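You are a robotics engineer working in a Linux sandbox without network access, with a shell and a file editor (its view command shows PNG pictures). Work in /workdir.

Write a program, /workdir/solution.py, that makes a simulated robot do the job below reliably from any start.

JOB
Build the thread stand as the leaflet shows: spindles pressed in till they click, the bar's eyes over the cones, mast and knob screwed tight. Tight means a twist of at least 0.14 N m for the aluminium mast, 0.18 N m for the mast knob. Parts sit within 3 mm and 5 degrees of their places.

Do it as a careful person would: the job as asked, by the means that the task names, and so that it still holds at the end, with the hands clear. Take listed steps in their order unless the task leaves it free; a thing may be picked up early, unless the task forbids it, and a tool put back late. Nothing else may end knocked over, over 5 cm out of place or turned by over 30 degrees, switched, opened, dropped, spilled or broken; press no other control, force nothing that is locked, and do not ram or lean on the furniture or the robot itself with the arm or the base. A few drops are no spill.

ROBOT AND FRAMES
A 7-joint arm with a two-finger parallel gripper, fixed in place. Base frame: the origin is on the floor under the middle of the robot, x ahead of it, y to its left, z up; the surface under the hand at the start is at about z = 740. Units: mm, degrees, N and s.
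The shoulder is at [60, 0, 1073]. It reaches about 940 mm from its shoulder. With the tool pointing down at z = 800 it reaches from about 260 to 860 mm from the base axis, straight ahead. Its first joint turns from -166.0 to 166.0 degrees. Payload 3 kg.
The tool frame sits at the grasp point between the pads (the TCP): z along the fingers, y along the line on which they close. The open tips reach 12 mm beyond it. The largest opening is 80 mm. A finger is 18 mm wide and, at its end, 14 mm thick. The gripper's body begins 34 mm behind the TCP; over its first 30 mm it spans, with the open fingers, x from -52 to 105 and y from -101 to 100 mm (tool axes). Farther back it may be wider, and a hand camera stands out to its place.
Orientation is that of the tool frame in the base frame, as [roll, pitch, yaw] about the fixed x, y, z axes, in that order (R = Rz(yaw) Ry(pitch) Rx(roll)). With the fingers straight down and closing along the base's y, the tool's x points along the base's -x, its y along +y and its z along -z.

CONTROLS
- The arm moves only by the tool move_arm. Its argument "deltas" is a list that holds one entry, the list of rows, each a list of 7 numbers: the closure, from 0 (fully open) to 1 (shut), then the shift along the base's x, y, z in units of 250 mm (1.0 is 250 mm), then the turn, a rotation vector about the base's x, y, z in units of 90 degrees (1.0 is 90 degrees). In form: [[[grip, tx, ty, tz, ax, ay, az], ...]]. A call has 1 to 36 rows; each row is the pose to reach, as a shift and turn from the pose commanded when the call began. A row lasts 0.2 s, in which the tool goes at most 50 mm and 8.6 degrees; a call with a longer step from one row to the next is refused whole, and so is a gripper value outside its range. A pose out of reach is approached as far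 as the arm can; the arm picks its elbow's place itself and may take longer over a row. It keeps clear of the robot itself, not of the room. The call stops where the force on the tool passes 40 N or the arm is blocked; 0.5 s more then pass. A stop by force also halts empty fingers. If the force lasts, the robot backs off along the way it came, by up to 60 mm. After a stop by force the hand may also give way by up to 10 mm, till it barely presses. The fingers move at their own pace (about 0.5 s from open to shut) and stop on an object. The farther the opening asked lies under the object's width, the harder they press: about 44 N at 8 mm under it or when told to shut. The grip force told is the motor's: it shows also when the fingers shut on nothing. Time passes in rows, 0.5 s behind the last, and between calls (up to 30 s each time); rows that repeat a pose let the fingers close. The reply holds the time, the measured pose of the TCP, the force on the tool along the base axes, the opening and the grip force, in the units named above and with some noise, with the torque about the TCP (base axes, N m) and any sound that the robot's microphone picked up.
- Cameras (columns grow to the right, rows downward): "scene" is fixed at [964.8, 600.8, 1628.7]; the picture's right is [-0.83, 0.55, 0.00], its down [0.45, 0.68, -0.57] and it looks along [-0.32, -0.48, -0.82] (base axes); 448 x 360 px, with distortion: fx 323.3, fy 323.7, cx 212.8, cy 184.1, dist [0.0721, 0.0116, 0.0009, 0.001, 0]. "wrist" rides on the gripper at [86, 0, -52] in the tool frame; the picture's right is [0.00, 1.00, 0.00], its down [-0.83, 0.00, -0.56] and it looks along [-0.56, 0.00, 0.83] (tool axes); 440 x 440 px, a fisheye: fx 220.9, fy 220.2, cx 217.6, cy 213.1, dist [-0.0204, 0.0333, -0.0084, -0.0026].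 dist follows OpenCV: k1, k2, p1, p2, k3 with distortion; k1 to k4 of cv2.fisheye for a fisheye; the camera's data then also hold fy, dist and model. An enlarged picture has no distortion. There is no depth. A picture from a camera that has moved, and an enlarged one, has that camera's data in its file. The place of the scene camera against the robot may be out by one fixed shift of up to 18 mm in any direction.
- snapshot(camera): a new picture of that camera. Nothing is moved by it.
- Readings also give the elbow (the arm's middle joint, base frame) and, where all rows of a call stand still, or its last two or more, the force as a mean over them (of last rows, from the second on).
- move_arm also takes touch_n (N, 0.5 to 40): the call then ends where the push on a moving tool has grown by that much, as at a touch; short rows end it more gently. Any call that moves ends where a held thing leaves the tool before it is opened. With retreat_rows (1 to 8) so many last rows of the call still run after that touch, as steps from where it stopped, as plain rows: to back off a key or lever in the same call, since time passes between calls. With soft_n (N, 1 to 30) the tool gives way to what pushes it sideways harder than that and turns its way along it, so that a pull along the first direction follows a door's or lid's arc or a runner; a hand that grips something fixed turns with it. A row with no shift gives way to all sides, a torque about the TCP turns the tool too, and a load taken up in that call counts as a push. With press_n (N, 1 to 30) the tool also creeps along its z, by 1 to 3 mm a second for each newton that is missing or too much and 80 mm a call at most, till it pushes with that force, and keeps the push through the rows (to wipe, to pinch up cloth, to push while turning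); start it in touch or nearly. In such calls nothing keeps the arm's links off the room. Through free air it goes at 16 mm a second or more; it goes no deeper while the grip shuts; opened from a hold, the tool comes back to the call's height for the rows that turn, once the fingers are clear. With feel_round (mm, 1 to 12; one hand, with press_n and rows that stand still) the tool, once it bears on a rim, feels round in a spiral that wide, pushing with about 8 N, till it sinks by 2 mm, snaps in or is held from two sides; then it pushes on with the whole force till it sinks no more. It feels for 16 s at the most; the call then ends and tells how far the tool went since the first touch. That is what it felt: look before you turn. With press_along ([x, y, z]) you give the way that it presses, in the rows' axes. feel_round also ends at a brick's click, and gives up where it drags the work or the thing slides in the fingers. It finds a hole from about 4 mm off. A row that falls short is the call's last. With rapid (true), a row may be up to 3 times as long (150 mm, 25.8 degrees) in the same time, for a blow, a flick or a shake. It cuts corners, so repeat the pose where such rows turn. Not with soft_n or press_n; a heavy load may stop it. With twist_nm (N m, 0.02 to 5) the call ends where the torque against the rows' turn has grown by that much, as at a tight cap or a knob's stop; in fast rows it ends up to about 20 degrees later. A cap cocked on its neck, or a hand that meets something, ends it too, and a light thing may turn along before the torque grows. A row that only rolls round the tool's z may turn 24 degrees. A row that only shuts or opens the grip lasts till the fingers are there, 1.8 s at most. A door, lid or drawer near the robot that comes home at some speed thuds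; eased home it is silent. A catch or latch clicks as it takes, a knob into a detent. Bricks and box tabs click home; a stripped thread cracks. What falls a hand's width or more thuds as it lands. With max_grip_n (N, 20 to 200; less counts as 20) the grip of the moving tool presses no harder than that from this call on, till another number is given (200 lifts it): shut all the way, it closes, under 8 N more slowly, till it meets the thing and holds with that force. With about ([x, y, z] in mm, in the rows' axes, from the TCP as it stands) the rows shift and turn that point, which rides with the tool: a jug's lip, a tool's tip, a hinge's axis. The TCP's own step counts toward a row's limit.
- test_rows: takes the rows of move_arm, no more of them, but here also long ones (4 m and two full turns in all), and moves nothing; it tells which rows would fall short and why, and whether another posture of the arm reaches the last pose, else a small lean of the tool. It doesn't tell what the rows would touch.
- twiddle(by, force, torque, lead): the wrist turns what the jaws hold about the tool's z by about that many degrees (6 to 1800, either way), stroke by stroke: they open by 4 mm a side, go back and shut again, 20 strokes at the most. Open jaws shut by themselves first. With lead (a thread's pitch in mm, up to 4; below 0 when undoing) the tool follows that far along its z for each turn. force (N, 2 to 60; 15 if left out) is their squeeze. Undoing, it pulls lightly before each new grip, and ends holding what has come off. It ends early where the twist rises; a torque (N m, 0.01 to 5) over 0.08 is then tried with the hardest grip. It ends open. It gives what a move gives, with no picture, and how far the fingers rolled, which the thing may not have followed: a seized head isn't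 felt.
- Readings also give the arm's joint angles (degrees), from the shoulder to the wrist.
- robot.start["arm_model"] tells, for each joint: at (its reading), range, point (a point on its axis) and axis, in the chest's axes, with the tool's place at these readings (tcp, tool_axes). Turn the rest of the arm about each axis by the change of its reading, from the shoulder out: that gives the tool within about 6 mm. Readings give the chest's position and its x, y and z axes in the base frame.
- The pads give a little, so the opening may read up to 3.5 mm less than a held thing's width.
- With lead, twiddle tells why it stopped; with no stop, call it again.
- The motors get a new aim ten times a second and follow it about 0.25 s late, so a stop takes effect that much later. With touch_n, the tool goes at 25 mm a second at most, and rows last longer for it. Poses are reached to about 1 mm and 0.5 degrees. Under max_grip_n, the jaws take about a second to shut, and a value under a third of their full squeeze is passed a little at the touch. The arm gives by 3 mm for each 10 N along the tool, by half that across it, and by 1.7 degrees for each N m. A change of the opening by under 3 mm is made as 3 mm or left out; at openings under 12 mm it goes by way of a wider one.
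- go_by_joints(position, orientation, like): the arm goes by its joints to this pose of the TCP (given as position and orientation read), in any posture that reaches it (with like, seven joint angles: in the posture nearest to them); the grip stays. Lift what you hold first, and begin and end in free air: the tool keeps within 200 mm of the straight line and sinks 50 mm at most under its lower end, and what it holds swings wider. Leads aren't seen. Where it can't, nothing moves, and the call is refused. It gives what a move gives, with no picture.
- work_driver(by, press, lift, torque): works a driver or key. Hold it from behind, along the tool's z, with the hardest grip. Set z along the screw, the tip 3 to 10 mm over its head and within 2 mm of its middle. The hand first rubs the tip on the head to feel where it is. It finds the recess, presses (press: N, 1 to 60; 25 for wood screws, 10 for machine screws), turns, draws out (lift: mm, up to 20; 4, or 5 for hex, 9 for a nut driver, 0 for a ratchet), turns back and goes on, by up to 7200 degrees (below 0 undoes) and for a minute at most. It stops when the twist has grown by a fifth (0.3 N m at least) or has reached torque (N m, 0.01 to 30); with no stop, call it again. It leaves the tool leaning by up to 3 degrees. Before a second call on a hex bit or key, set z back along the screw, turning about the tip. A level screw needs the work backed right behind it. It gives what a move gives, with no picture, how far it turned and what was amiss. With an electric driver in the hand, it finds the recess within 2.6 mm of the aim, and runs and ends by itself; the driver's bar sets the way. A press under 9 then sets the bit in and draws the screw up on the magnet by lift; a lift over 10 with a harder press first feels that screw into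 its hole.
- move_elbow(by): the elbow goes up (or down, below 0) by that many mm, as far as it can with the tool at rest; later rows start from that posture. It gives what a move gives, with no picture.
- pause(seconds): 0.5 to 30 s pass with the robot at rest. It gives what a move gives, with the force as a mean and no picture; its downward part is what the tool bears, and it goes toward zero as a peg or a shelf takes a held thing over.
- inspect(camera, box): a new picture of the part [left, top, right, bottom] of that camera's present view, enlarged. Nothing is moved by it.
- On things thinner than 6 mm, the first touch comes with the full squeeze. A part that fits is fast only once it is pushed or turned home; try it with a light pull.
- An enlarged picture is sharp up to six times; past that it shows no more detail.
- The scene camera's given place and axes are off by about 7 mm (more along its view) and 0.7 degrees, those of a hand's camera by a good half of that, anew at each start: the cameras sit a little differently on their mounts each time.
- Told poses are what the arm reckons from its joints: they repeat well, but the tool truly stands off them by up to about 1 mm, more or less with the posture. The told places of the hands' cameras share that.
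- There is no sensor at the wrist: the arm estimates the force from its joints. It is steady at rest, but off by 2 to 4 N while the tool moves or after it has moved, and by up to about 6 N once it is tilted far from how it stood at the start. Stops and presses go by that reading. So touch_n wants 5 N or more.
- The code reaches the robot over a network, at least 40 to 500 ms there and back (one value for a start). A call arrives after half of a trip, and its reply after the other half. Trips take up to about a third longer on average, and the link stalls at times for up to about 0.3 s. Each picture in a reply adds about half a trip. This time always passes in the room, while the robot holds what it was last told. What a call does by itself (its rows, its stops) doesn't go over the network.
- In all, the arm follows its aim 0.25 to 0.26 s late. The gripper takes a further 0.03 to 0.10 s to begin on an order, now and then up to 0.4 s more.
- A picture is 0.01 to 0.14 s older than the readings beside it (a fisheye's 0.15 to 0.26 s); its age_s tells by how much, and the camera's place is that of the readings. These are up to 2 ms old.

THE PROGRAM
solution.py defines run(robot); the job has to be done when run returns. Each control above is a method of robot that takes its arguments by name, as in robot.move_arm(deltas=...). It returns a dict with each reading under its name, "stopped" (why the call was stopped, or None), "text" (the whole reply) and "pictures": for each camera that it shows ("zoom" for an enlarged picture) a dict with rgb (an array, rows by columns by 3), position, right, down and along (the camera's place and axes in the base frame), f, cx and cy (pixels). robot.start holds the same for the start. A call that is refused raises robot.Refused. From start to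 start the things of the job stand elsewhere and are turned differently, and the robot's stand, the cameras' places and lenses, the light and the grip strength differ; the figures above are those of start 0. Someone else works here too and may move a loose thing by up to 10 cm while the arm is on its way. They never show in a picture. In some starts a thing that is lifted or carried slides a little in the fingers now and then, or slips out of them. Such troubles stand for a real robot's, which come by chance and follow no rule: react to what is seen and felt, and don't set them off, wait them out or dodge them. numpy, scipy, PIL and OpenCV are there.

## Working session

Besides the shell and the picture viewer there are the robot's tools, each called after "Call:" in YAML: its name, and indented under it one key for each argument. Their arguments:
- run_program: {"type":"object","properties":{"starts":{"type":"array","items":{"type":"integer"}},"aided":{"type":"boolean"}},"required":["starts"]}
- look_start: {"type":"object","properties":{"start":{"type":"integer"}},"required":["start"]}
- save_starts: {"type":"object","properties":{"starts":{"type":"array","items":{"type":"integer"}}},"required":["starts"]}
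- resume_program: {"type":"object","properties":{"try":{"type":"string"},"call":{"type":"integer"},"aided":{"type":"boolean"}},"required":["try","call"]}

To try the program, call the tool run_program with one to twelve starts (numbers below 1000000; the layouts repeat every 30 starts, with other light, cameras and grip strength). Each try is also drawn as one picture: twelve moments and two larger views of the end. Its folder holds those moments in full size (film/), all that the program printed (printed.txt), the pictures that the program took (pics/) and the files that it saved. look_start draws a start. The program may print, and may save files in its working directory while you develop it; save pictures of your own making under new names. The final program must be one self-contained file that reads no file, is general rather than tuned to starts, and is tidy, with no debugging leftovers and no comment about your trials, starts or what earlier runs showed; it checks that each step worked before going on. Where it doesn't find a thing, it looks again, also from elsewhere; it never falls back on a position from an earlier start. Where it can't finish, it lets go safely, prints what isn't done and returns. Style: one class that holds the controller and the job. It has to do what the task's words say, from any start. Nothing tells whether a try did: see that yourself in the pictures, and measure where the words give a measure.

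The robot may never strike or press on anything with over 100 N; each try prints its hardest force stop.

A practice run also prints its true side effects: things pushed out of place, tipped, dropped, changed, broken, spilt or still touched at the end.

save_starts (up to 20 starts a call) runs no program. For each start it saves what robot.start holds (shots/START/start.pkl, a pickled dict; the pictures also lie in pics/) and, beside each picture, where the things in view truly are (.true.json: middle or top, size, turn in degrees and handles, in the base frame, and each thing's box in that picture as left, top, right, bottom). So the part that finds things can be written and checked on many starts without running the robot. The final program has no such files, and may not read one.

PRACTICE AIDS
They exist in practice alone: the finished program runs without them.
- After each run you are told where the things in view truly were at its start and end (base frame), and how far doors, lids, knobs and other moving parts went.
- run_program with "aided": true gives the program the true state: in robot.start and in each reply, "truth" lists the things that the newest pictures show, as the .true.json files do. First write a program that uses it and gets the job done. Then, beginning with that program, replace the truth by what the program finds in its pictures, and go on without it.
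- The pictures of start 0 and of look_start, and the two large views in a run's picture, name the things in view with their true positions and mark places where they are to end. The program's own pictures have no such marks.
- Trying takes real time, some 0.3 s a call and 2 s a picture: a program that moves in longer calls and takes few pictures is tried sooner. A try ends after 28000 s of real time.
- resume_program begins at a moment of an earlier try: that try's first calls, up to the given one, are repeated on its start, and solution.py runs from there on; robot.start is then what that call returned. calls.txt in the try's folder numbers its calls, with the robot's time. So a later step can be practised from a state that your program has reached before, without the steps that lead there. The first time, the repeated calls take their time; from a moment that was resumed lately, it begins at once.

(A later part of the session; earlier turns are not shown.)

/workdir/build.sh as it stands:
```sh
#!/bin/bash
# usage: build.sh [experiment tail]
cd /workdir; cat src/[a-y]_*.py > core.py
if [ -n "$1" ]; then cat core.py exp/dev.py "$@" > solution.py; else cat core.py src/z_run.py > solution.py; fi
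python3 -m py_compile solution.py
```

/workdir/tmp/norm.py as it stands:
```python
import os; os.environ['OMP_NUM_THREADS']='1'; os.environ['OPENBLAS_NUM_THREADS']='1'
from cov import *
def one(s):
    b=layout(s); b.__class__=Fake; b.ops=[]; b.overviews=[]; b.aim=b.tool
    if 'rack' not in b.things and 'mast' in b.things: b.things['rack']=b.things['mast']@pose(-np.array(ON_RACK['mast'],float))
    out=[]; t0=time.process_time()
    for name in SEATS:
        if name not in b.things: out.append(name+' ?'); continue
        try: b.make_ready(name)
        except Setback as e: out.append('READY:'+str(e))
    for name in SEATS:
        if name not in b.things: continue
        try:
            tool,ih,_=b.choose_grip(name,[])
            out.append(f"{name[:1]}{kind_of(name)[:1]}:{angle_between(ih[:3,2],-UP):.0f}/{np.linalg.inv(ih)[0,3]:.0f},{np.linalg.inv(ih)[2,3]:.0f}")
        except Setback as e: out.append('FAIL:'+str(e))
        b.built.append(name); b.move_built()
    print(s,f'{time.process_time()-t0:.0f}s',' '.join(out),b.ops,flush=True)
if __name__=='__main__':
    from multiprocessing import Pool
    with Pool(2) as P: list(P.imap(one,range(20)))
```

```bash
cd /workdir; cat src/c_camera.py src/e_find.py
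```

```text
    # ------------------------------------------------------------------ pictures

    def view_of(self, picture, wrist):
        view = {key: picture[key] for key in ('f', 'cx', 'cy')}
        view.update(rgb=np.asarray(picture['rgb']), eye=np.array(picture['position'], float),
                    axes=unit([picture[key] for key in ('right', 'down', 'along')]),
                    fy=picture.get('fy', picture['f']), model=picture.get('model'), dist=picture.get('dist'),
                    tool=self.tool if wrist else None, opening=self.opening, load=self.load_points(), maps={})
        return view

    def snapshot(self, camera='wrist'):
        return self.view_of(self.call('snapshot', camera=camera)['pictures'][camera], camera == 'wrist')

    def close_up(self, place, size, camera='wrist'):
        """An enlarged picture that shows about `size` mm around a place."""
        lens = self.lenses[camera]
        if camera == 'wrist':
            moved = self.tool @ np.linalg.inv(lens['tool'])
            lens = dict(lens, eye=apply(moved, [lens['eye']])[0], axes=lens['axes'] @ moved[:3, :3].T, tool=self.tool)
        middle, distance = self.project(lens, np.asarray(place, float))
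        height, width = lens['rgb'].shape[:2]
        half = np.clip(np.arctan(size / 2 / distance) * lens['f'], 36, 140)
        middle = np.clip(middle, half, np.array([width, height]) - half)
        box = [int(round(v)) for v in (*(middle - half), *(middle + half))]
        return self.view_of(self.call('inspect', camera=camera, box=box)['pictures']['zoom'], camera == 'wrist')

    def true_camera(self, view, error=None):
        """A view's eye and axes, with the hand camera's mounting error taken out."""
        if view['tool'] is None:
            return view['eye'], view['axes']
        error, tool = self.camera_error if error is None else error, view['tool'][:3, :3]
        return view['eye'] + tool @ error[:3], view['axes'] @ turn(tool @ error[3:]).T

    def project(self, view, points, error=None):
        """Pixels of points, and their distances from the camera."""
        eye, axes = self.true_camera(view, error)
        x, y, z = np.moveaxis((points - eye) @ axes.T, -1, 0)
        off_axis, k = np.hypot(x, y) + 1e-9, view['dist']
        if view['model'] == 'fisheye':
            angle = np.minimum(np.arctan2(off_axis, z), 1.5)
            scale = angle * np.polyval([*k[::-1], 1], angle ** 2) / off_axis
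        else:
            scale = 1 / np.maximum(z, 0.2 * off_axis)
            if view['model']:
                scale = scale * np.polyval([k[4], k[1], k[0], 1], np.minimum((off_axis * scale) ** 2, 1.5))
        pixels = np.stack([view['f'] * x * scale + view['cx'], view['fy'] * y * scale + view['cy']], axis=-1)
        return pixels, np.hypot(off_axis, z)

    def hidden(self, points, eye, bodies, depth=1.0):
        """Which points lie behind one of these (kind, pose) bodies, seen from the eye(s)."""
        reach = np.linalg.norm(eye - points, axis=-1, keepdims=True)
        steps = np.minimum(np.r_[2:20:2, 20:100:4, 100:340:8], reach - 25)
        rays = points[..., None, :] + steps[..., None] * ((eye - points) / reach)[..., None, :]
        covered = np.zeros(rays.shape[:-1], bool)
        for kind, where in bodies:
            local = (rays - where[:3, 3]) @ where[:3, :3]
            low, high = self.bounds(kind)
            near = ((local > low) & (local < high)).all(axis=-1)
            if near.any():
                covered[near] |= distance_to(kind, local[near]) < -depth
        return covered.any(axis=-1)

    def bodies(self, *but):
        return [(kind_of(name), where) for name, where in self.around().items() if name not in but]

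    def go_to_view(self, place, name=None, others=(), distance=230.0, tilts=(0, 17, 34), yaw_apart=0):
        """Aims the hand camera at a place, from a side that adds to the other views."""
        grid = np.array(list(itertools.product(np.arange(0, 360, 15.0), tilts, (1.0, 1.25, 1.6))))
        axes = tool_axes(grid[:, 0], grid[:, 1])
        eyes = place - (distance * grid[:, 2:]) * (axes @ CAMERA_ALONG)
        goals = pose(eyes - axes @ CAMERA_AT, axes)
        joints, room = self.postures(goals)
        merit = -np.abs(joints - self.joints).sum(axis=1) / 100 - 4 * grid[:, 2]
        if name in SEATS:
            merit -= grid[:, 1] / 15
        for view in others:
            merit += np.minimum(angle_between(view['eye'] - place, eyes - place), 42) / 6
            merit += np.minimum(angle_between(view['tool'][:3, 0] * (1, 1, 0), axes[..., 0] * (1, 1, 0)), yaw_apart) / 10
        around = place + skin(rounds=[(0, 0, 0, 8, 14, 14)], gap=12.0)
        good = np.flatnonzero(room > 8)
        good = good[self.clearance(goals[good], joints[good], load=self.load_points()) > 22]
        merit[good] -= 12 * self.hidden(around[None], eyes[good, None], self.bodies(name)).mean(axis=1)
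        good = good[np.argsort(-merit[good])]
        for best, winding in [(best, False) for best in good[:12]] + [(best, True) for best in good[:3]]:
            rows = self.find_way(goals[best], winding)
            if rows is not None:
                return self.follow(rows)
        raise Setback('no place to look from')

    # ------------------------------------------------------------------ finding things

    def centre(self, name):
        return apply(self.things[name], [self.middle(name)])[0]

    def picture_of(self, name):
        return self.close_up(self.centre(name), 1.15 * np.ptp(self.bounds(kind_of(name)), axis=0).max() + 35)

    def overview(self, bearing, radius=640.0):
        """A wide picture, looking straight down."""
        axes = tool_axes(bearing, 34.0)
        self.travel(pose(yawed(bearing) @ (radius, 0, TABLE + 450) - axes @ CAMERA_AT, axes))
        return self.close_up(yawed(bearing) @ (radius + 60, 0, TABLE), 640)

    def find(self, name, views):
        """Looks for a thing in these views: first at its last place, then everywhere."""
        if name in self.things:
            last = self.things[name]
            where = self.climb(name, last[None], views, self.slack(name))[0]
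            if self.score(name, where[None], views, 2.0)[0] > FOUND + 0.1:
                self.things[name] = last if near(where, last, 2, 1) else where
                return True
        where, score = self.search(name, views)
        if score > FOUND:
            self.things[name] = where
        return score > FOUND

    def find_work(self):
        """Finds the leaflet and the foot, beginning where the scene camera is aimed."""
        scene = self.lenses['scene']
        aim = scene['eye'] + scene['axes'][2] * (TABLE - scene['eye'][2]) / scene['axes'][2, 2]
        for aside in (0, 30, -30, 60, -60):
            views = [self.overview(bearing_of(aim) + aside), self.snapshot()]
            self.find('leaflet', views)
            if self.find('foot', views):
                self.things.pop('leaflet', None)
                return views[1]
        raise Setback('the foot is not found')

    def find_boards(self, views):
        """Finds the two boards. The rack is the one, and lies the way round, that shows its parts."""
        if 'rack' in self.things and self.score('rack', self.things['rack'][None], views, 3.0)[0] > FOUND:
            return
        self.things.pop('rack', None)
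        boards = [self.things.pop(name) for name in [n for n in ('tray', 'other tray') if self.find(n, views)]]
        ways = [(i, board @ pose(axes=yawed(flip))) for i, board in enumerate(boards) for flip in (0.0, 180.0)]
        scores = [sum(self.score(name, (rack @ pose(place))[None], views, 4.0)[0] for name, place in ON_RACK.items())
                  for _, rack in ways]
        if max(scores, default=0) > FOUND:
            index, self.things['rack'] = ways[np.argmax(scores)]
            self.things.update({name: self.things['rack'] @ pose(place) for name, place in ON_RACK.items()
                                if name not in (*self.built, self.held)})
            del boards[index]
        self.things.update(zip(('tray', 'other tray'), boards))

    def find_parts(self):
        """Finds the boards and the loose parts in the overviews. Tells whether none is missing."""
        self.find_boards(self.overviews)
        return all([name in self.things and kind_of(name) in ('spindle', 'mast') or self.find(name, self.overviews)
                    for name in SEATS if name not in (*self.built, self.held)])

    def survey(self):
        """Looks down on the work from several sides and finds all that is not yet built."""
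        views = [] if 'foot' in self.things else [self.find_work()]
        bearing = bearing_of(self.centre('foot'))
        for stations in (((23, 640), (0, 640), (-23, 640)), ((-40, 560), (-12, 740), (12, 740), (40, 560), (0, 520))):
            views += [self.overview(bearing + aside, radius) for aside, radius in stations]
            self.overviews = [view for view in views if not view['model']]
            if all([self.find('leaflet', views), self.find('foot', self.overviews), self.find_parts()]):
                break
        if 'leaflet' not in self.things or 'mast' not in self.things and not self.calibrated:
            raise Setback('the tall things are not found')
        self.floor = TABLE
        self.first_overviews = self.first_overviews or self.overviews
        self.move_built()

    def calibrate(self):
        """Looks at the foot from all round, which gives both its place and how the hand camera is mounted."""
        def seen_in(view):
            where = self.climb('foot', self.things['foot'][None], [view], 1.5 * self.slack('foot'), blur=5.0, tries=200)
            return self.fit('foot', where[0], [view], self.slack('foot'))
        views, seen_at = [], []
        for _ in range(5):
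            self.go_to_view(self.centre('foot'), 'foot', views, tilts=(-15, 0, 34), yaw_apart=80)
            views.append(self.close_up(self.centre('foot'), 210))
            seen_at.append(seen_in(views[-1]))
            if self.score('foot', seen_at[-1][None], views[-1:])[0] < FOUND:
                raise Setback('the foot does not show where it was')
        where = self.fit('foot', on_table(seen_at[-1]), views, FLAT_SLACK, seen_at=seen_at)
        seen_at = [where] * len(views) + [self.climb('foot', where[None], [view], FLAT_SLACK)[0] for view in self.overviews]
        where = self.fit('foot', where, views + self.overviews, FLAT_SLACK, seen_at=seen_at)
        if min(self.score('foot', where[None], [view])[0] for view in views) < FOUND:
            self.camera_error = np.zeros(6)
            raise Setback('the views of the foot do not agree')
        self.things['foot'], self.calibrated = where, True
        self.things['leaflet'] = self.climb('leaflet', on_table(self.things['leaflet'])[None], self.overviews, FLAT_SLACK)[0]
        for name in ('rack', 'tray', 'other tray'):
            self.things.pop(name, None)
        self.find_parts()

    def move_built(self):
        self.things.update({name: self.seat(name) for name in self.built})

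    def lookalikes(self, name, views):
        """Poses that the first looks at a part may confuse with its last one, the likeliest first.

        It may be nearer or farther. A long one that lies may be shifted along itself, and be turned over. The bar on
        the mast may point any way.
        """
        last, centre, size = self.things[name], self.centre(name), np.ptp(self.bounds(kind_of(name)), axis=0)
        if name not in SEATS or len(views) > 2:
            return np.array([last])
        along, ray = last[:3, size.argmax()], unit(centre - views[0]['eye'])
        up, turns, slides = unit(UP - along[2] * along), [np.eye(3)], [0]
        if name == 'bar' and centre[2] > TABLE + SEATS[name][2]:
            turns = yawed(np.arange(-90, 90, 5.0))
        elif size.max() > 60 and abs(along[2]) < 0.5:
            slides = np.arange(-40, 41, 4)
            level = np.c_[along, np.cross(up, along), up] @ last[:3, :3].T
            turns += [level, turn(90 * along) @ level] if name == 'bar' else [turn(180 * up)]
        depths = np.arange(-15, 16, 3) if len(views) > 1 else [0]
        poses = np.array([pose(centre + depth * ray + slide * along, turned) @ shifted(last, -centre)
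                          for turned, depth, slide in itertools.product(turns, depths, slides)])
        return poses[np.argsort(-self.score(name, poses, views, 2.0))]

    def refine(self, name, views):
        """Fits a thing's pose to close views. Tells whether each of them shows it there.

        Where the views leave a doubt, the thing is taken to stand upright.
        """
        last, slack = self.things[name], self.slack(name)
        ends = self.climb(name, np.array([last, last, *self.lookalikes(name, views)[:3]]), views, slack, blur=2.5)[:1]
        if name == 'knob':
            leans = np.vstack([ring(0, 0, 0, *circle)[:, :3] for circle in ((0, 1), (15, 6), (30, 10), (90, 10), (180, 1))])
            starts = pose(apply(ends[0], [self.middle(name)]), turn(leans)) @ pose(-self.middle(name))
            ends = self.climb(name, starts, views, slack / 2, blur=1.5, tries=30)[:4]
        fits = [self.fit(name, where, views, slack) for where in ends]
        for where in (*fits, last):
            if angle_between(where[:3, 2], UP) < 12:
                where = self.nudged(name, where, np.r_[0, 0, 0, swing(where[:3, 2], UP)])
                fits.append(self.fit(name, where, views, slack * (1, 1, 1, 0, 0, 1)))
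        scores = np.array([[self.score(name, where[None], [view])[0] for view in views] for where in fits])
        scores *= self.set_off(name, views, apply(ends[0], [self.middle(name)]))
        tilts = angle_between(np.array(fits)[:, :3, 2], UP)
        best = np.argmax(scores.mean(axis=1) + 0.05 * (tilts < 0.01) + 0.05 * (tilts < 45))
        if scores[best].mean() < FOUND + 0.03 * (len(views) > 1) or scores[best].min() < 0.65 * FOUND:
            return False
        self.things[name] = fits[best]
        self.move_built()
        return True

    def measure(self, name):
        """Looks at a thing from two sides. Gives the views, or None if it is not at its last place."""
        views = []
        for _ in range(2):
            self.go_to_view(self.centre(name), name, views, 215 + self.middle(name)[2] * 0.8)
            views.append(self.picture_of(name))
            if not self.refine(name, views):
                return None
        return views

    def guesses(self, name):
        """Where a thing may be: at its last place, where a new survey shows it, or in one of its own places."""
        yield self.things.get(name)
        for _ in range(2):
            if name != 'foot':
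                self.things.pop(name, None)
            self.survey()
            yield self.things.get(name)
            if name in self.things and name in SEATS:
                self.ruled_out.append((name, self.centre(name)))
            if name in ON_RACK and 'rack' in self.things:
                yield self.things['rack'] @ pose(ON_RACK[name])
            if name in SEATS:
                yield self.seat(name)

    def locate(self, name):
        """Measures a thing, and searches for it if it has been moved. Gives the views."""
        self.ruled_out = []
        for guess in self.guesses(name):
            if guess is not None:
                self.things[name] = guess
                views = self.measure(name)
                if views:
                    return views
        if name != 'foot':
            self.things.pop(name, None)
        raise Setback(f'the {name} is not found')
```

```bash
cd /workdir; cp src_bak_0330/g_handle.py src/g_handle.py; diff -r src src_bak_0330; ./build.sh; cd tmp; timeout 500 python3 norm.py; timeout 200 python3 cov.py "[23,55]"
```

```text
diff -r src/f_plan.py src_bak_0330/f_plan.py
128c128
<         """Where to put a part so that it can be seated from there, or after one more move, or else has more grips.
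---
>         """Where to put a part so that it can be seated from there, or else after one more move.
139,142c139,141
<         reached = [([in_hand for _, _, in_hand in self.best_grips(name, where)], parking) for where, parking in reached]
<         reached.sort(key=lambda option: -len(option[0]))
<         for regrips, parking in reached[:4]:
<             if any(any(self.grips(name, then, things, seating)) for then, _, _ in self.parkings(name, regrips)):
---
>         for where, parking in reached[:4]:
>             onward = self.parkings(name, [in_hand for _, _, in_hand in self.best_grips(name, where)])
>             if any(any(self.grips(name, then, things, seating)) for then, _, _ in onward):
144c143
<         return reached[0][1] if reached and (self.held or len(reached[0][0]) > len(in_hands) + 1) else None
---
>         return reached[0][1] if reached and self.held else None
1 2s fs:0/0,85 ss:0/0,85 mm:0/0,168 fh:0/0,28 sh:0/0,28 rc:0/0,86 bc:0/0,86 bb:0/0,14 kk:0/0,15 []
0 3s fs:0/0,85 ss:0/0,85 mm:0/0,168 fh:0/0,28 sh:0/0,28 rc:0/0,86 bc:0/0,86 bb:6/24,13 kk:0/0,15 []
2 5s fs:0/0,85 ss:0/0,85 mm:0/0,168 fh:24/0,28 sh:0/0,28 rc:0/0,86 bc:0/0,86 bb:0/24,14 kk:0/0,15 []
3 10s fs:0/0,85 ss:0/0,85 mm:0/0,168 fh:0/0,28 sh:0/0,28 rc:0/0,86 bc:24/-0,86 bb:8/0,15 kk:0/0,15 []
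4 11s fs:0/0,85 ss:0/0,85 mm:0/0,168 fh:6/-0,28 sh:6/-0,28 rc:6/-0,86 bc:0/0,86 bb:0/0,14 kk:0/0,18 []
5 6s fs:0/0,85 ss:0/0,85 mm:0/0,168 fh:24/0,28 sh:0/0,28 rc:0/0,86 bc:0/0,86 bb:8/0,15 kk:0/0,15 []
7 4s fs:0/0,85 ss:0/0,85 mm:0/0,168 fh:0/0,28 sh:0/0,28 rc:0/0,86 bc:0/0,86 bb:0/0,14 kk:0/0,18 []
8 2s fs:0/0,85 ss:0/0,85 mm:0/0,168 fh:0/0,28 sh:0/0,28 rc:0/0,86 bc:0/0,86 bb:0/0,14 kk:0/0,15 []
9 2s fs:0/0,85 ss:0/0,85 mm:0/0,168 fh:0/0,28 sh:0/0,28 rc:0/0,86 bc:0/0,86 bb:0/0,14 kk:0/0,15 []
6 9s fs:0/0,85 ss:0/0,85 mm:6/-0,168 fh:0/0,28 sh:0/0,28 rc:0/0,86 bc:0/0,86 bb:14/68,15 kk:0/0,18 []
10 2s fs:0/0,85 ss:0/0,85 mm:0/0,168 fh:0/0,28 sh:0/0,28 rc:0/0,86 bc:0/0,86 bb:0/0,14 kk:0/0,15 []
11 4s fs:0/0,85 ss:0/0,85 mm:0/0,168 fh:0/0,28 sh:0/0,28 rc:0/0,86 bc:0/0,86 bb:0/0,14 kk:6/-0,17 []
12 4s fs:0/0,85 ss:0/0,85 mm:0/0,168 fh:0/0,28 sh:0/0,28 rc:0/0,86 bc:0/0,86 bb:0/0,14 kk:0/0,18 []
14 2s fs:0/0,85 ss:0/0,85 mm:0/0,168 fh:0/0,28 sh:0/0,28 rc:0/0,86 bc:0/0,86 bb:0/0,14 kk:0/0,15 []
15 2s fs:0/0,85 ss:0/0,85 mm:0/0,168 fh:0/0,28 sh:0/0,28 rc:0/0,86 bc:0/0,86 bb:0/0,14 kk:0/0,15 []
13 7s fs:0/0,85 ss:0/0,85 mm:0/0,168 fh:0/0,28 sh:24/-0,28 rc:0/0,86 bc:12/0,86 bb:0/24,14 kk:0/0,15 []
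17 3s fs:0/0,85 ss:0/0,85 mm:0/0,168 fh:0/0,28 sh:0/0,28 rc:0/0,86 bc:0/0,86 bb:6/-0,14 kk:0/0,15 []
18 2s fs:0/0,85 ss:0/0,85 mm:0/0,168 fh:0/0,28 sh:0/0,28 rc:0/0,86 bc:0/0,86 bb:0/0,14 kk:0/0,15 []
19 2s fs:0/0,85 ss:0/0,85 mm:0/0,168 fh:0/0,28 sh:0/0,28 rc:0/0,86 bc:0/0,86 bb:0/0,14 kk:0/0,15 []
16 14s fs:0/0,85 ss:0/0,85 mm:0/0,168 fh:0/0,28 sh:0/0,28 rc:0/0,86 bc:6/-0,86 bb:10/24,13 kk:0/0,15 []
55 15 bar 90 OK r=870 leaf=[  96. -381.] foot=[  82. -173.] z=750 27s ['shove']
23 3 first_spindle 90 OK r=799 leaf=[ 113. -208.] foot=[ 23. 125.] z=746 40s ['shove']
```

```bash
cd /workdir; ./build.sh; cp solution.py tmp/solution_054.py; tail -5 solution.py; awk '{ if (length($0)>m) m=length($0) } END {print m, NR}' solution.py; grep -n "open(\|pickle\|truth" solution.py
```

```text
        print('Not done: ' + ', '.join(left) + '.' if left else 'The thread stand is built.')


def run(robot):
    ThreadStandBuilder(robot).run()
129 1981
```

Call:
run_program:
  starts: [146,149,120,123,127]

```text
start 146: the program ran to its end; ended at 1379 s after 464 calls; force stops 0; side effects: none; picture: runs/054_start146/film.png
truly, at the start (base frame, mm): oblong iron foot middle [619.0, 514.0, 757.0], turned 25.0 degrees; cone holder middle [886.0, 222.0, 764.0], turned -12.0 degrees; red thread cone middle [753.0, 198.0, 800.0], turned 70.0 degrees; cone holder middle [810.0, 346.0, 764.0], turned 122.0 degrees; blue thread cone middle [609.0, 308.0, 762.0], turned 106.0 degrees; thread guide bar middle [482.0, 633.0, 760.0], turned 105.0 degrees; wooden spindle middle [407.0, 566.0, 800.0], turned 105.0 degrees; wooden spindle middle [391.0, 624.0, 800.0], turned 105.0 degrees; aluminium mast middle [373.0, 694.0, 844.0], turned 105.0 degrees; mast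 knob middle [338.0, 639.0, 753.0], turned 128.0 degrees; thread stand leaflet middle [404.0, 289.0, 873.0], turned 141.0 degrees
truly, at the end (base frame, mm): oblong iron foot middle [600.0, 499.0, 757.0], turned 28.0 degrees; cone holder middle [549.0, 473.0, 786.0], turned 30.0 degrees; red thread cone middle [549.0, 473.0, 825.0], turned -173.0 degrees; cone holder middle [650.0, 526.0, 786.0], turned -174.0 degrees; blue thread cone middle [650.0, 526.0, 825.0], turned -13.0 degrees; thread guide bar middle [600.0, 499.0, 941.0], turned 28.0 degrees; wooden spindle middle [548.0, 472.0, 809.0], turned 93.0 degrees; aluminium mast middle [600.0, 499.0, 858.0], turned 82.0 degrees; mast knob middle [600.0, 499.0, 953.0], turned 103.0 degrees; thread stand leaflet middle [404.0, 289.0, 873.0], turned 141.0 degrees; mast board middle [432.0, 646.0, 754.0], turned 105.0 degrees
Setback: stopped on the way: stopped in row 7: the held thing left the tool; the commanded pose is now the measured one.
The thread stand is built.

start 149: the program ran to its end; ended at 1013 s after 377 calls; force stops 0; side effects: none; picture: runs/054_start149/film.png
truly, at the start (base frame, mm): oblong iron foot middle [474.0, -550.0, 757.0], turned 127.0 degrees; cone holder middle [190.0, -780.0, 764.0], turned 86.0 degrees; red thread cone middle [124.0, -667.0, 800.0], turned -52.0 degrees; cone holder middle [344.0, -669.0, 764.0], turned -15.0 degrees; blue thread cone middle [218.0, -657.0, 800.0], turned -148.0 degrees; thread guide bar middle [606.0, -357.0, 760.0], turned 51.0 degrees; wooden spindle middle [508.0, -335.0, 800.0], turned 51.0 degrees; wooden spindle middle [546.0, -289.0, 800.0], turned 51.0 degrees; aluminium mast middle [591.0, -233.0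, 844.0], turned 51.0 degrees; mast knob middle [485.0, -291.0, 754.0], turned 101.0 degrees; thread stand leaflet middle [315.0, -264.0, 873.0], turned 46.0 degrees; mast board middle [587.0, -310.0, 754.0], turned 51.0 degrees
truly, at the end (base frame, mm): oblong iron foot middle [474.0, -550.0, 757.0], turned 126.0 degrees; cone holder middle [439.0, -504.0, 786.0], turned -102.0 degrees; red thread cone middle [508.0, -596.0, 825.0], turned -81.0 degrees; cone holder middle [508.0, -597.0, 786.0], turned 36.0 degrees; blue thread cone middle [439.0, -504.0, 825.0], turned -1.0 degrees; thread guide bar middle [474.0, -550.0, 941.0], turned -54.0 degrees; wooden spindle middle [508.0, -597.0, 809.0], turned 36.0 degrees; aluminium mast middle [474.0, -550.0, 858.0], turned 21.0 degrees; mast knob middle [474.0, -550.0, 953.0], turned -84.0 degrees; thread stand leaflet middle [315.0, -264.0, 873.0], turned 46.0 degrees; mast board middle [587.0, -310.0, 754.0], turned 51.0 degrees; cone board middle [236.0, -680.0, 744.0], turned 37.0 degrees
Setback: stopped on the way: stopped in row 4: the held thing left the tool; the commanded pose is now the measured one.
The thread stand is built.

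start 120: the program ran to its end; ended at 839 s after 296 calls; force stops 0; side effects: none; picture: runs/054_start120/film.png
truly, at the start (base frame, mm): oblong iron foot middle [787.0, 142.0, 757.0], turned 111.0 degrees; cone holder middle [571.0, -214.0, 756.0], turned -118.0 degrees; red thread cone middle [582.0, -11.0, 792.0], turned 85.0 degrees; cone holder middle [760.0, -62.0, 764.0], turned 90.0 degrees; blue thread cone middle [764.0, -191.0, 800.0], turned 62.0 degrees; thread guide bar middle [766.0, 387.0, 760.0], turned 92.0 degrees; wooden spindle middle [678.0, 339.0, 800.0], turned 92.0 degrees; wooden spindle middle [676.0, 399.0, 800.0], turned 92.0 degrees; aluminium mast middle [673.0, 470.0, 844.0], turned 92.0 degrees; mast knob middle [603.0, 406.0, 748.0], turned 163.0 degrees; thread stand leaflet middle [424.0, 90.0, 873.0], turned 92.0 degrees
truly, at the end (base frame, mm): oblong iron foot middle [787.0, 143.0, 757.0], turned 110.0 degrees; cone holder middle [807.0, 88.0, 786.0], turned -178.0 degrees; red thread cone middle [807.0, 88.0, 825.0], turned 140.0 degrees; cone holder middle [767.0, 196.0, 786.0], turned 53.0 degrees; blue thread cone middle [768.0, 196.0, 825.0], turned -168.0 degrees; thread guide bar middle [787.0, 142.0, 941.0], turned 111.0 degrees; wooden spindle middle [807.0, 88.0, 809.0], turned 71.0 degrees; wooden spindle middle [768.0, 197.0, 809.0], turned 77.0 degrees; aluminium mast middle [787.0, 143.0, 858.0], turned 66.0 degrees; mast knob middle [787.0, 143.0, 953.0], turned 135.0 degrees; thread stand leaflet middle [424.0, 90.0, 873.0], turned 92.0 degrees; cone board middle [715.0, -110.0, 744.0], turned 90.0 degrees
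The thread stand is built.

start 123: the program ran to its end; ended at 906 s after 328 calls; force stops 0; side effects: none; picture: runs/054_start123/film.png
truly, at the start (base frame, mm): oblong iron foot middle [579.0, 517.0, 757.0], turned 28.0 degrees; cone holder middle [702.0, 254.0, 756.0], turned -29.0 degrees; red thread cone middle [790.0, 190.0, 792.0], turned -86.0 degrees; cone holder middle [653.0, 378.0, 762.0], turned 16.0 degrees; blue thread cone middle [840.0, 305.0, 800.0], turned -49.0 degrees; thread guide bar middle [460.0, 693.0, 760.0], turned 141.0 degrees; wooden spindle middle [439.0, 595.0, 800.0], turned 141.0 degrees; wooden spindle middle [392.0, 632.0, 800.0], turned 141.0 degrees; aluminium mast middle [336.0, 677.0, 844.0], turned 141.0 degrees; mast knob middle [275.0, 726.0, 748.0], turned 109.0 degrees; thread stand leaflet middle [415.0, 339.0, 873.0], turned 137.0 degrees
truly, at the end (base frame, mm): oblong iron foot middle [580.0, 516.0, 757.0], turned 27.0 degrees; cone holder middle [529.0, 489.0, 786.0], turned 162.0 degrees; red thread cone middle [529.0, 489.0, 825.0], turned 46.0 degrees; cone holder middle [632.0, 542.0, 786.0], turned -115.0 degrees; blue thread cone middle [632.0, 542.0, 825.0], turned 20.0 degrees; thread guide bar middle [580.0, 516.0, 941.0], turned -154.0 degrees; wooden spindle middle [528.0, 489.0, 809.0], turned 126.0 degrees; aluminium mast middle [580.0, 516.0, 858.0], turned 117.0 degrees; mast knob middle [580.0, 516.0, 953.0], turned 69.0 degrees; thread stand leaflet middle [415.0, 339.0, 873.0], turned 137.0 degrees; mast board middle [412.0, 674.0, 754.0], turned 141.0 degrees
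Setback: the first holder does not go into its place.
Setback: the first holder does not go into its place.
The thread stand is built.

start 127: the program ran to its end; ended at 840 s after 296 calls; force stops 0; side effects: none; picture: runs/054_start127/film.png
truly, at the start (base frame, mm): oblong iron foot middle [542.0, 426.0, 757.0], turned -125.0 degrees; cone holder middle [803.0, 159.0, 764.0], turned -143.0 degrees; red thread cone middle [603.0, 243.0, 792.0], turned -42.0 degrees; cone holder middle [719.0, 90.0, 756.0], turned -19.0 degrees; blue thread cone middle [694.0, 206.0, 800.0], turned 0.0 degrees; thread guide bar middle [435.0, 640.0, 760.0], turned 157.0 degrees; wooden spindle middle [441.0, 540.0, 800.0], turned 157.0 degrees; wooden spindle middle [386.0, 563.0, 800.0], turned 157.0 degrees; aluminium mast middle [320.0, 592.0, 844.0], turned 157.0 degrees; mast knob middle [266.0, 586.0, 753.0], turned 89.0 degrees; thread stand leaflet middle [335.0, 277.0, 873.0], turned 130.0 degrees
truly, at the end (base frame, mm): oblong iron foot middle [542.0, 426.0, 757.0], turned -125.0 degrees; cone holder middle [509.0, 379.0, 786.0], turned -44.0 degrees; red thread cone middle [575.0, 472.0, 825.0], turned 35.0 degrees; cone holder middle [575.0, 473.0, 786.0], turned 15.0 degrees; blue thread cone middle [509.0, 379.0, 825.0], turned -175.0 degrees; thread guide bar middle [543.0, 426.0, 941.0], turned -125.0 degrees; wooden spindle middle [508.0, 379.0, 809.0], turned 150.0 degrees; aluminium mast middle [542.0, 426.0, 858.0], turned 129.0 degrees; mast knob middle [542.0, 426.0, 953.0], turned 16.0 degrees; thread stand leaflet middle [335.0, 277.0, 873.0], turned 130.0 degrees; mast board middle [394.0, 609.0, 754.0],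 turned 157.0 degrees
The thread stand is built.
```

```bash
cd /workdir; python3 - <<'E'
from PIL import Image
ims=[Image.open(f'runs/054_start{s}/film.png').crop((0,600,1280,1000)) for s in (146,149,120,123,127)]
W=Image.new('RGB',(1280,2000))
for i,m in enumerate(ims): W.paste(m,(0,400*i))
W.save('tmp/ends.png')
E
```

```text
(no output)
```

View /workdir/tmp/ends.png

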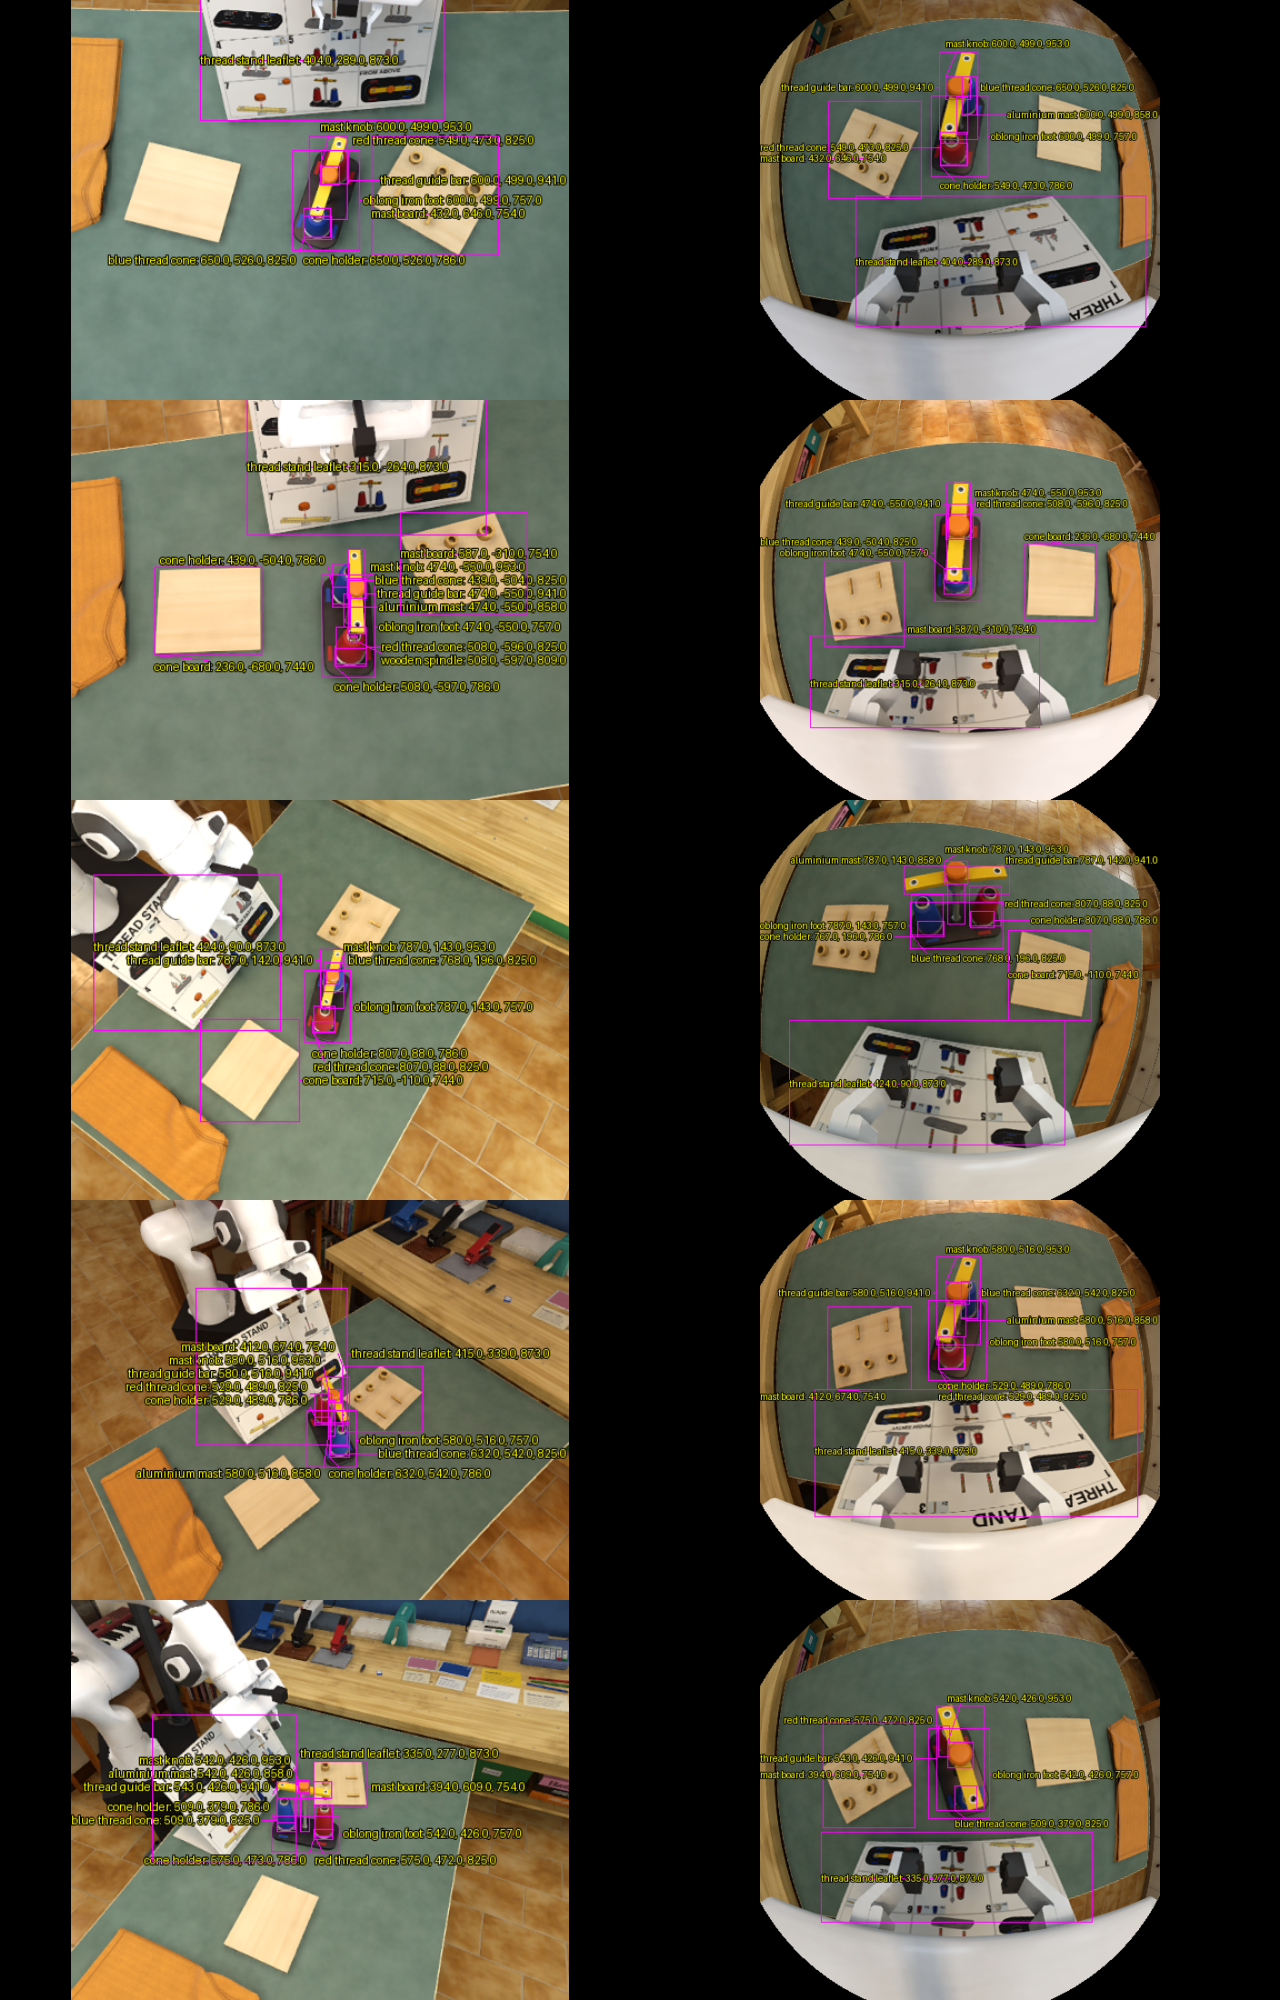

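Call:
run_program:
  starts: [131,134,138,141,144]

```text
start 131: the program ran to its end; ended at 840 s after 302 calls; force stops 0; side effects: none; picture: runs/055_start131/film.png
truly, at the start (base frame, mm): oblong iron foot middle [493.0, 446.0, 757.0], turned 180.0 degrees; cone holder middle [682.0, 131.0, 756.0], turned -152.0 degrees; red thread cone middle [560.0, 287.0, 792.0], turned -114.0 degrees; cone holder middle [694.0, 300.0, 764.0], turned 124.0 degrees; blue thread cone middle [809.0, 268.0, 800.0], turned -130.0 degrees; thread guide bar middle [406.0, 662.0, 760.0], turned 138.0 degrees; wooden spindle middle [378.0, 565.0, 800.0], turned 138.0 degrees; wooden spindle middle [334.0, 606.0, 800.0], turned 138.0 degrees; aluminium mast middle [281.0, 655.0, 844.0], turned 138.0 degrees; mast knob middle [290.0, 525.0, 748.0], turned -131.0 degrees; thread stand leaflet middle [332.0, 297.0, 873.0], turned 134.0 degrees
truly, at the end (base frame, mm): oblong iron foot middle [493.0, 446.0, 757.0], turned 180.0 degrees; cone holder middle [436.0, 446.0, 786.0], turned -5.0 degrees; red thread cone middle [552.0, 446.0, 825.0], turned -149.0 degrees; cone holder middle [551.0, 445.0, 786.0], turned 109.0 degrees; blue thread cone middle [437.0, 446.0, 825.0], turned 25.0 degrees; thread guide bar middle [494.0, 445.0, 941.0], turned 179.0 degrees; aluminium mast middle [493.0, 446.0, 858.0], turned 109.0 degrees; mast knob middle [493.0, 446.0, 953.0], turned -161.0 degrees; thread stand leaflet middle [332.0, 297.0, 873.0], turned 134.0 degrees; mast board middle [357.0, 646.0, 754.0], turned 138.0 degrees
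The thread stand is built.

start 134: the program ran to its end; ended at 942 s after 349 calls; force stops 1, the hardest at 40 N; side effects: none; picture: runs/055_start134/film.png
truly, at the start (base frame, mm): oblong iron foot middle [570.0, 549.0, 757.0], turned 169.0 degrees; cone holder middle [672.0, 141.0, 756.0], turned -23.0 degrees; red thread cone middle [578.0, 256.0, 792.0], turned -25.0 degrees; cone holder middle [668.0, 395.0, 764.0], turned -104.0 degrees; blue thread cone middle [695.0, 260.0, 800.0], turned 55.0 degrees; thread guide bar middle [379.0, 685.0, 760.0], turned 138.0 degrees; wooden spindle middle [352.0, 588.0, 800.0], turned 138.0 degrees; wooden spindle middle [308.0, 629.0, 800.0], turned 138.0 degrees; aluminium mast middle [254.0, 677.0, 844.0], turned 138.0 degrees; mast knob middle [182.0, 666.0, 748.0], turned -80.0 degrees; thread stand leaflet middle [342.0, 264.0, 873.0], turned 131.0 degrees
truly, at the end (base frame, mm): oblong iron foot middle [569.0, 549.0, 757.0], turned 169.0 degrees; cone holder middle [626.0, 537.0, 786.0], turned -34.0 degrees; red thread cone middle [626.0, 537.0, 825.0], turned -77.0 degrees; cone holder middle [512.0, 561.0, 786.0], turned -115.0 degrees; blue thread cone middle [513.0, 561.0, 825.0], turned -171.0 degrees; thread guide bar middle [569.0, 550.0, 941.0], turned 170.0 degrees; wooden spindle middle [626.0, 538.0, 809.0], turned 113.0 degrees; wooden spindle middle [513.0, 561.0, 809.0], turned 120.0 degrees; aluminium mast middle [569.0, 549.0, 858.0], turned 109.0 degrees; mast knob middle [569.0, 549.0, 953.0], turned -115.0 degrees; thread stand leaflet middle [342.0, 264.0, 873.0], turned 131.0 degrees; mast board middle [331.0, 668.0, 754.0], turned 138.0 degrees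; cone board middle [689.0, 322.0, 744.0], turned 135.0 degrees
The thread stand is built.

start 138: the program ran to its end; ended at 902 s after 322 calls; force stops 0; side effects: none; picture: runs/055_start138/film.png
truly, at the start (base frame, mm): oblong iron foot middle [544.0, 396.0, 757.0], turned -12.0 degrees; cone holder middle [597.0, 210.0, 756.0], turned 44.0 degrees; red thread cone middle [692.0, 127.0, 792.0], turned 19.0 degrees; cone holder middle [668.0, 286.0, 764.0], turned -51.0 degrees; blue thread cone middle [764.0, 184.0, 800.0], turned -21.0 degrees; thread guide bar middle [449.0, 602.0, 760.0], turned 129.0 degrees; wooden spindle middle [407.0, 510.0, 800.0], turned 129.0 degrees; wooden spindle middle [370.0, 557.0, 800.0], turned 129.0 degrees; aluminium mast middle [325.0, 613.0, 844.0], turned 129.0 degrees; mast knob middle [349.0, 495.0, 752.0], turned -38.0 degrees; thread stand leaflet middle [316.0, 307.0, 873.0], turned 135.0 degrees; mast board middle [398.0, 593.0, 754.0], turned 129.0 degrees
truly, at the end (base frame, mm): oblong iron foot middle [544.0, 396.0, 757.0], turned -12.0 degrees; cone holder middle [487.0, 409.0, 786.0], turned 73.0 degrees; red thread cone middle [487.0, 409.0, 825.0], turned 92.0 degrees; cone holder middle [600.0, 384.0, 786.0], turned -113.0 degrees; blue thread cone middle [600.0, 385.0, 825.0], turned -123.0 degrees; thread guide bar middle [543.0, 396.0, 941.0], turned 167.0 degrees; aluminium mast middle [544.0, 396.0, 858.0], turned 103.0 degrees; mast knob middle [544.0, 396.0, 953.0], turned -68.0 degrees; thread stand leaflet middle [316.0, 307.0, 873.0], turned 135.0 degrees; mast board middle [398.0, 592.0, 754.0], turned 128.0 degrees
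Setback: the blue cone has been moved.
The thread stand is built.

start 141: the program ran to its end; ended at 867 s after 295 calls; force stops 0; side effects: none; picture: runs/055_start141/film.png
truly, at the start (base frame, mm): oblong iron foot middle [427.0, 565.0, 757.0], turned 32.0 degrees; cone holder middle [725.0, 370.0, 764.0], turned 168.0 degrees; red thread cone middle [752.0, 192.0, 773.0], turned 46.0 degrees; cone holder middle [534.0, 335.0, 761.0], turned -41.0 degrees; blue thread cone middle [567.0, 244.0, 792.0], turned -161.0 degrees; thread guide bar middle [354.0, 730.0, 760.0], turned 134.0 degrees; wooden spindle middle [321.0, 635.0, 800.0], turned 134.0 degrees; wooden spindle middle [279.0, 678.0, 800.0], turned 134.0 degrees; aluminium mast middle [229.0, 730.0, 844.0], turned 134.0 degrees; mast knob middle [212.0, 613.0, 748.0], turned -148.0 degrees; thread stand leaflet middle [248.0, 347.0, 873.0], turned 137.0 degrees; mast board middle [304.0, 717.0, 754.0], turned 134.0 degrees
truly, at the end (base frame, mm): oblong iron foot middle [427.0, 564.0, 757.0], turned 31.0 degrees; cone holder middle [477.0, 593.0, 786.0], turned 150.0 degrees; red thread cone middle [379.0, 533.0, 825.0], turned 11.0 degrees; cone holder middle [378.0, 534.0, 786.0], turned 71.0 degrees; blue thread cone middle [477.0, 593.0, 825.0], turned -180.0 degrees; thread guide bar middle [428.0, 564.0, 941.0], turned -150.0 degrees; wooden spindle middle [378.0, 534.0, 809.0], turned 121.0 degrees; wooden spindle middle [477.0, 594.0, 809.0], turned 118.0 degrees; aluminium mast middle [427.0, 564.0, 858.0], turned 117.0 degrees; mast knob middle [427.0, 564.0, 953.0], turned -172.0 degrees; thread stand leaflet middle [248.0, 347.0, 873.0],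 turned 137.0 degrees; mast board middle [304.0, 717.0, 754.0], turned 134.0 degrees
The thread stand is built.

start 144: the program ran to its end; ended at 998 s after 376 calls; force stops 0; side effects: none; picture: runs/055_start144/film.png
truly, at the start (base frame, mm): oblong iron foot middle [541.0, 441.0, 757.0], turned 57.0 degrees; cone holder middle [715.0, 187.0, 764.0], turned 11.0 degrees; red thread cone middle [806.0, 20.0, 768.0], turned 42.0 degrees; cone holder middle [741.0, 297.0, 764.0], turned -158.0 degrees; blue thread cone middle [624.0, 224.0, 792.0], turned 53.0 degrees; thread guide bar middle [458.0, 627.0, 760.0], turned 132.0 degrees; wooden spindle middle [420.0, 534.0, 800.0], turned 132.0 degrees; wooden spindle middle [381.0, 579.0, 800.0], turned 132.0 degrees; aluminium mast middle [333.0, 632.0, 844.0], turned 132.0 degrees; mast knob middle [301.0, 533.0, 748.0], turned 169.0 degrees; thread stand leaflet middle [451.0, 167.0, 873.0], turned 134.0 degrees
truly, at the end (base frame, mm): oblong iron foot middle [541.0, 440.0, 757.0], turned 57.0 degrees; cone holder middle [509.0, 392.0, 786.0], turned -145.0 degrees; red thread cone middle [510.0, 392.0, 825.0], turned -150.0 degrees; cone holder middle [573.0, 489.0, 786.0], turned 163.0 degrees; blue thread cone middle [573.0, 490.0, 825.0], turned -157.0 degrees; thread guide bar middle [541.0, 440.0, 941.0], turned 57.0 degrees; wooden spindle middle [509.0, 392.0, 809.0], turned 115.0 degrees; wooden spindle middle [573.0, 489.0, 809.0], turned 119.0 degrees; aluminium mast middle [541.0, 440.0, 858.0], turned 106.0 degrees; mast knob middle [541.0, 440.0, 953.0], turned 141.0 degrees; thread stand leaflet middle [451.0, 167.0, 873.0], turned 134.0 degrees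; mast board middle [408.0, 616.0, 754.0], turned 132.0 degrees
Setback: stopped on the way: stopped in row 7: the held thing left the tool; the commanded pose is now the measured one.
Setback: the blue cone has been moved.
The thread stand is built.
```

```bash
cd /workdir; cmp solution.py tmp/solution_054.py && cmp solution.py runs/055_start144/solution.py && echo same; python3 - <<'E'
from PIL import Image
ims=[Image.open(f'runs/055_start{s}/film.png').crop((0,600,1280,1000)) for s in (131,134,138,141,144)]
W=Image.new('RGB',(1280,2000))
for i,m in enumerate(ims): W.paste(m,(0,400*i))
W.save('tmp/ends.png')
E
ls runs/055_start134; grep -n -i 'stop\|force' runs/055_start134/calls.txt | head; awk '{print $4}' runs/055_start134/calls.txt | sort | uniq -c; cat runs/055_start134/printed.txt
```

```text
same
calls.txt
film
film.png
pics
printed.txt
solution.py
      8 go_by_joints
     81 inspect
    244 move_arm
      8 move_elbow
      1 snapshot
      7 twiddle
The thread stand is built.
```

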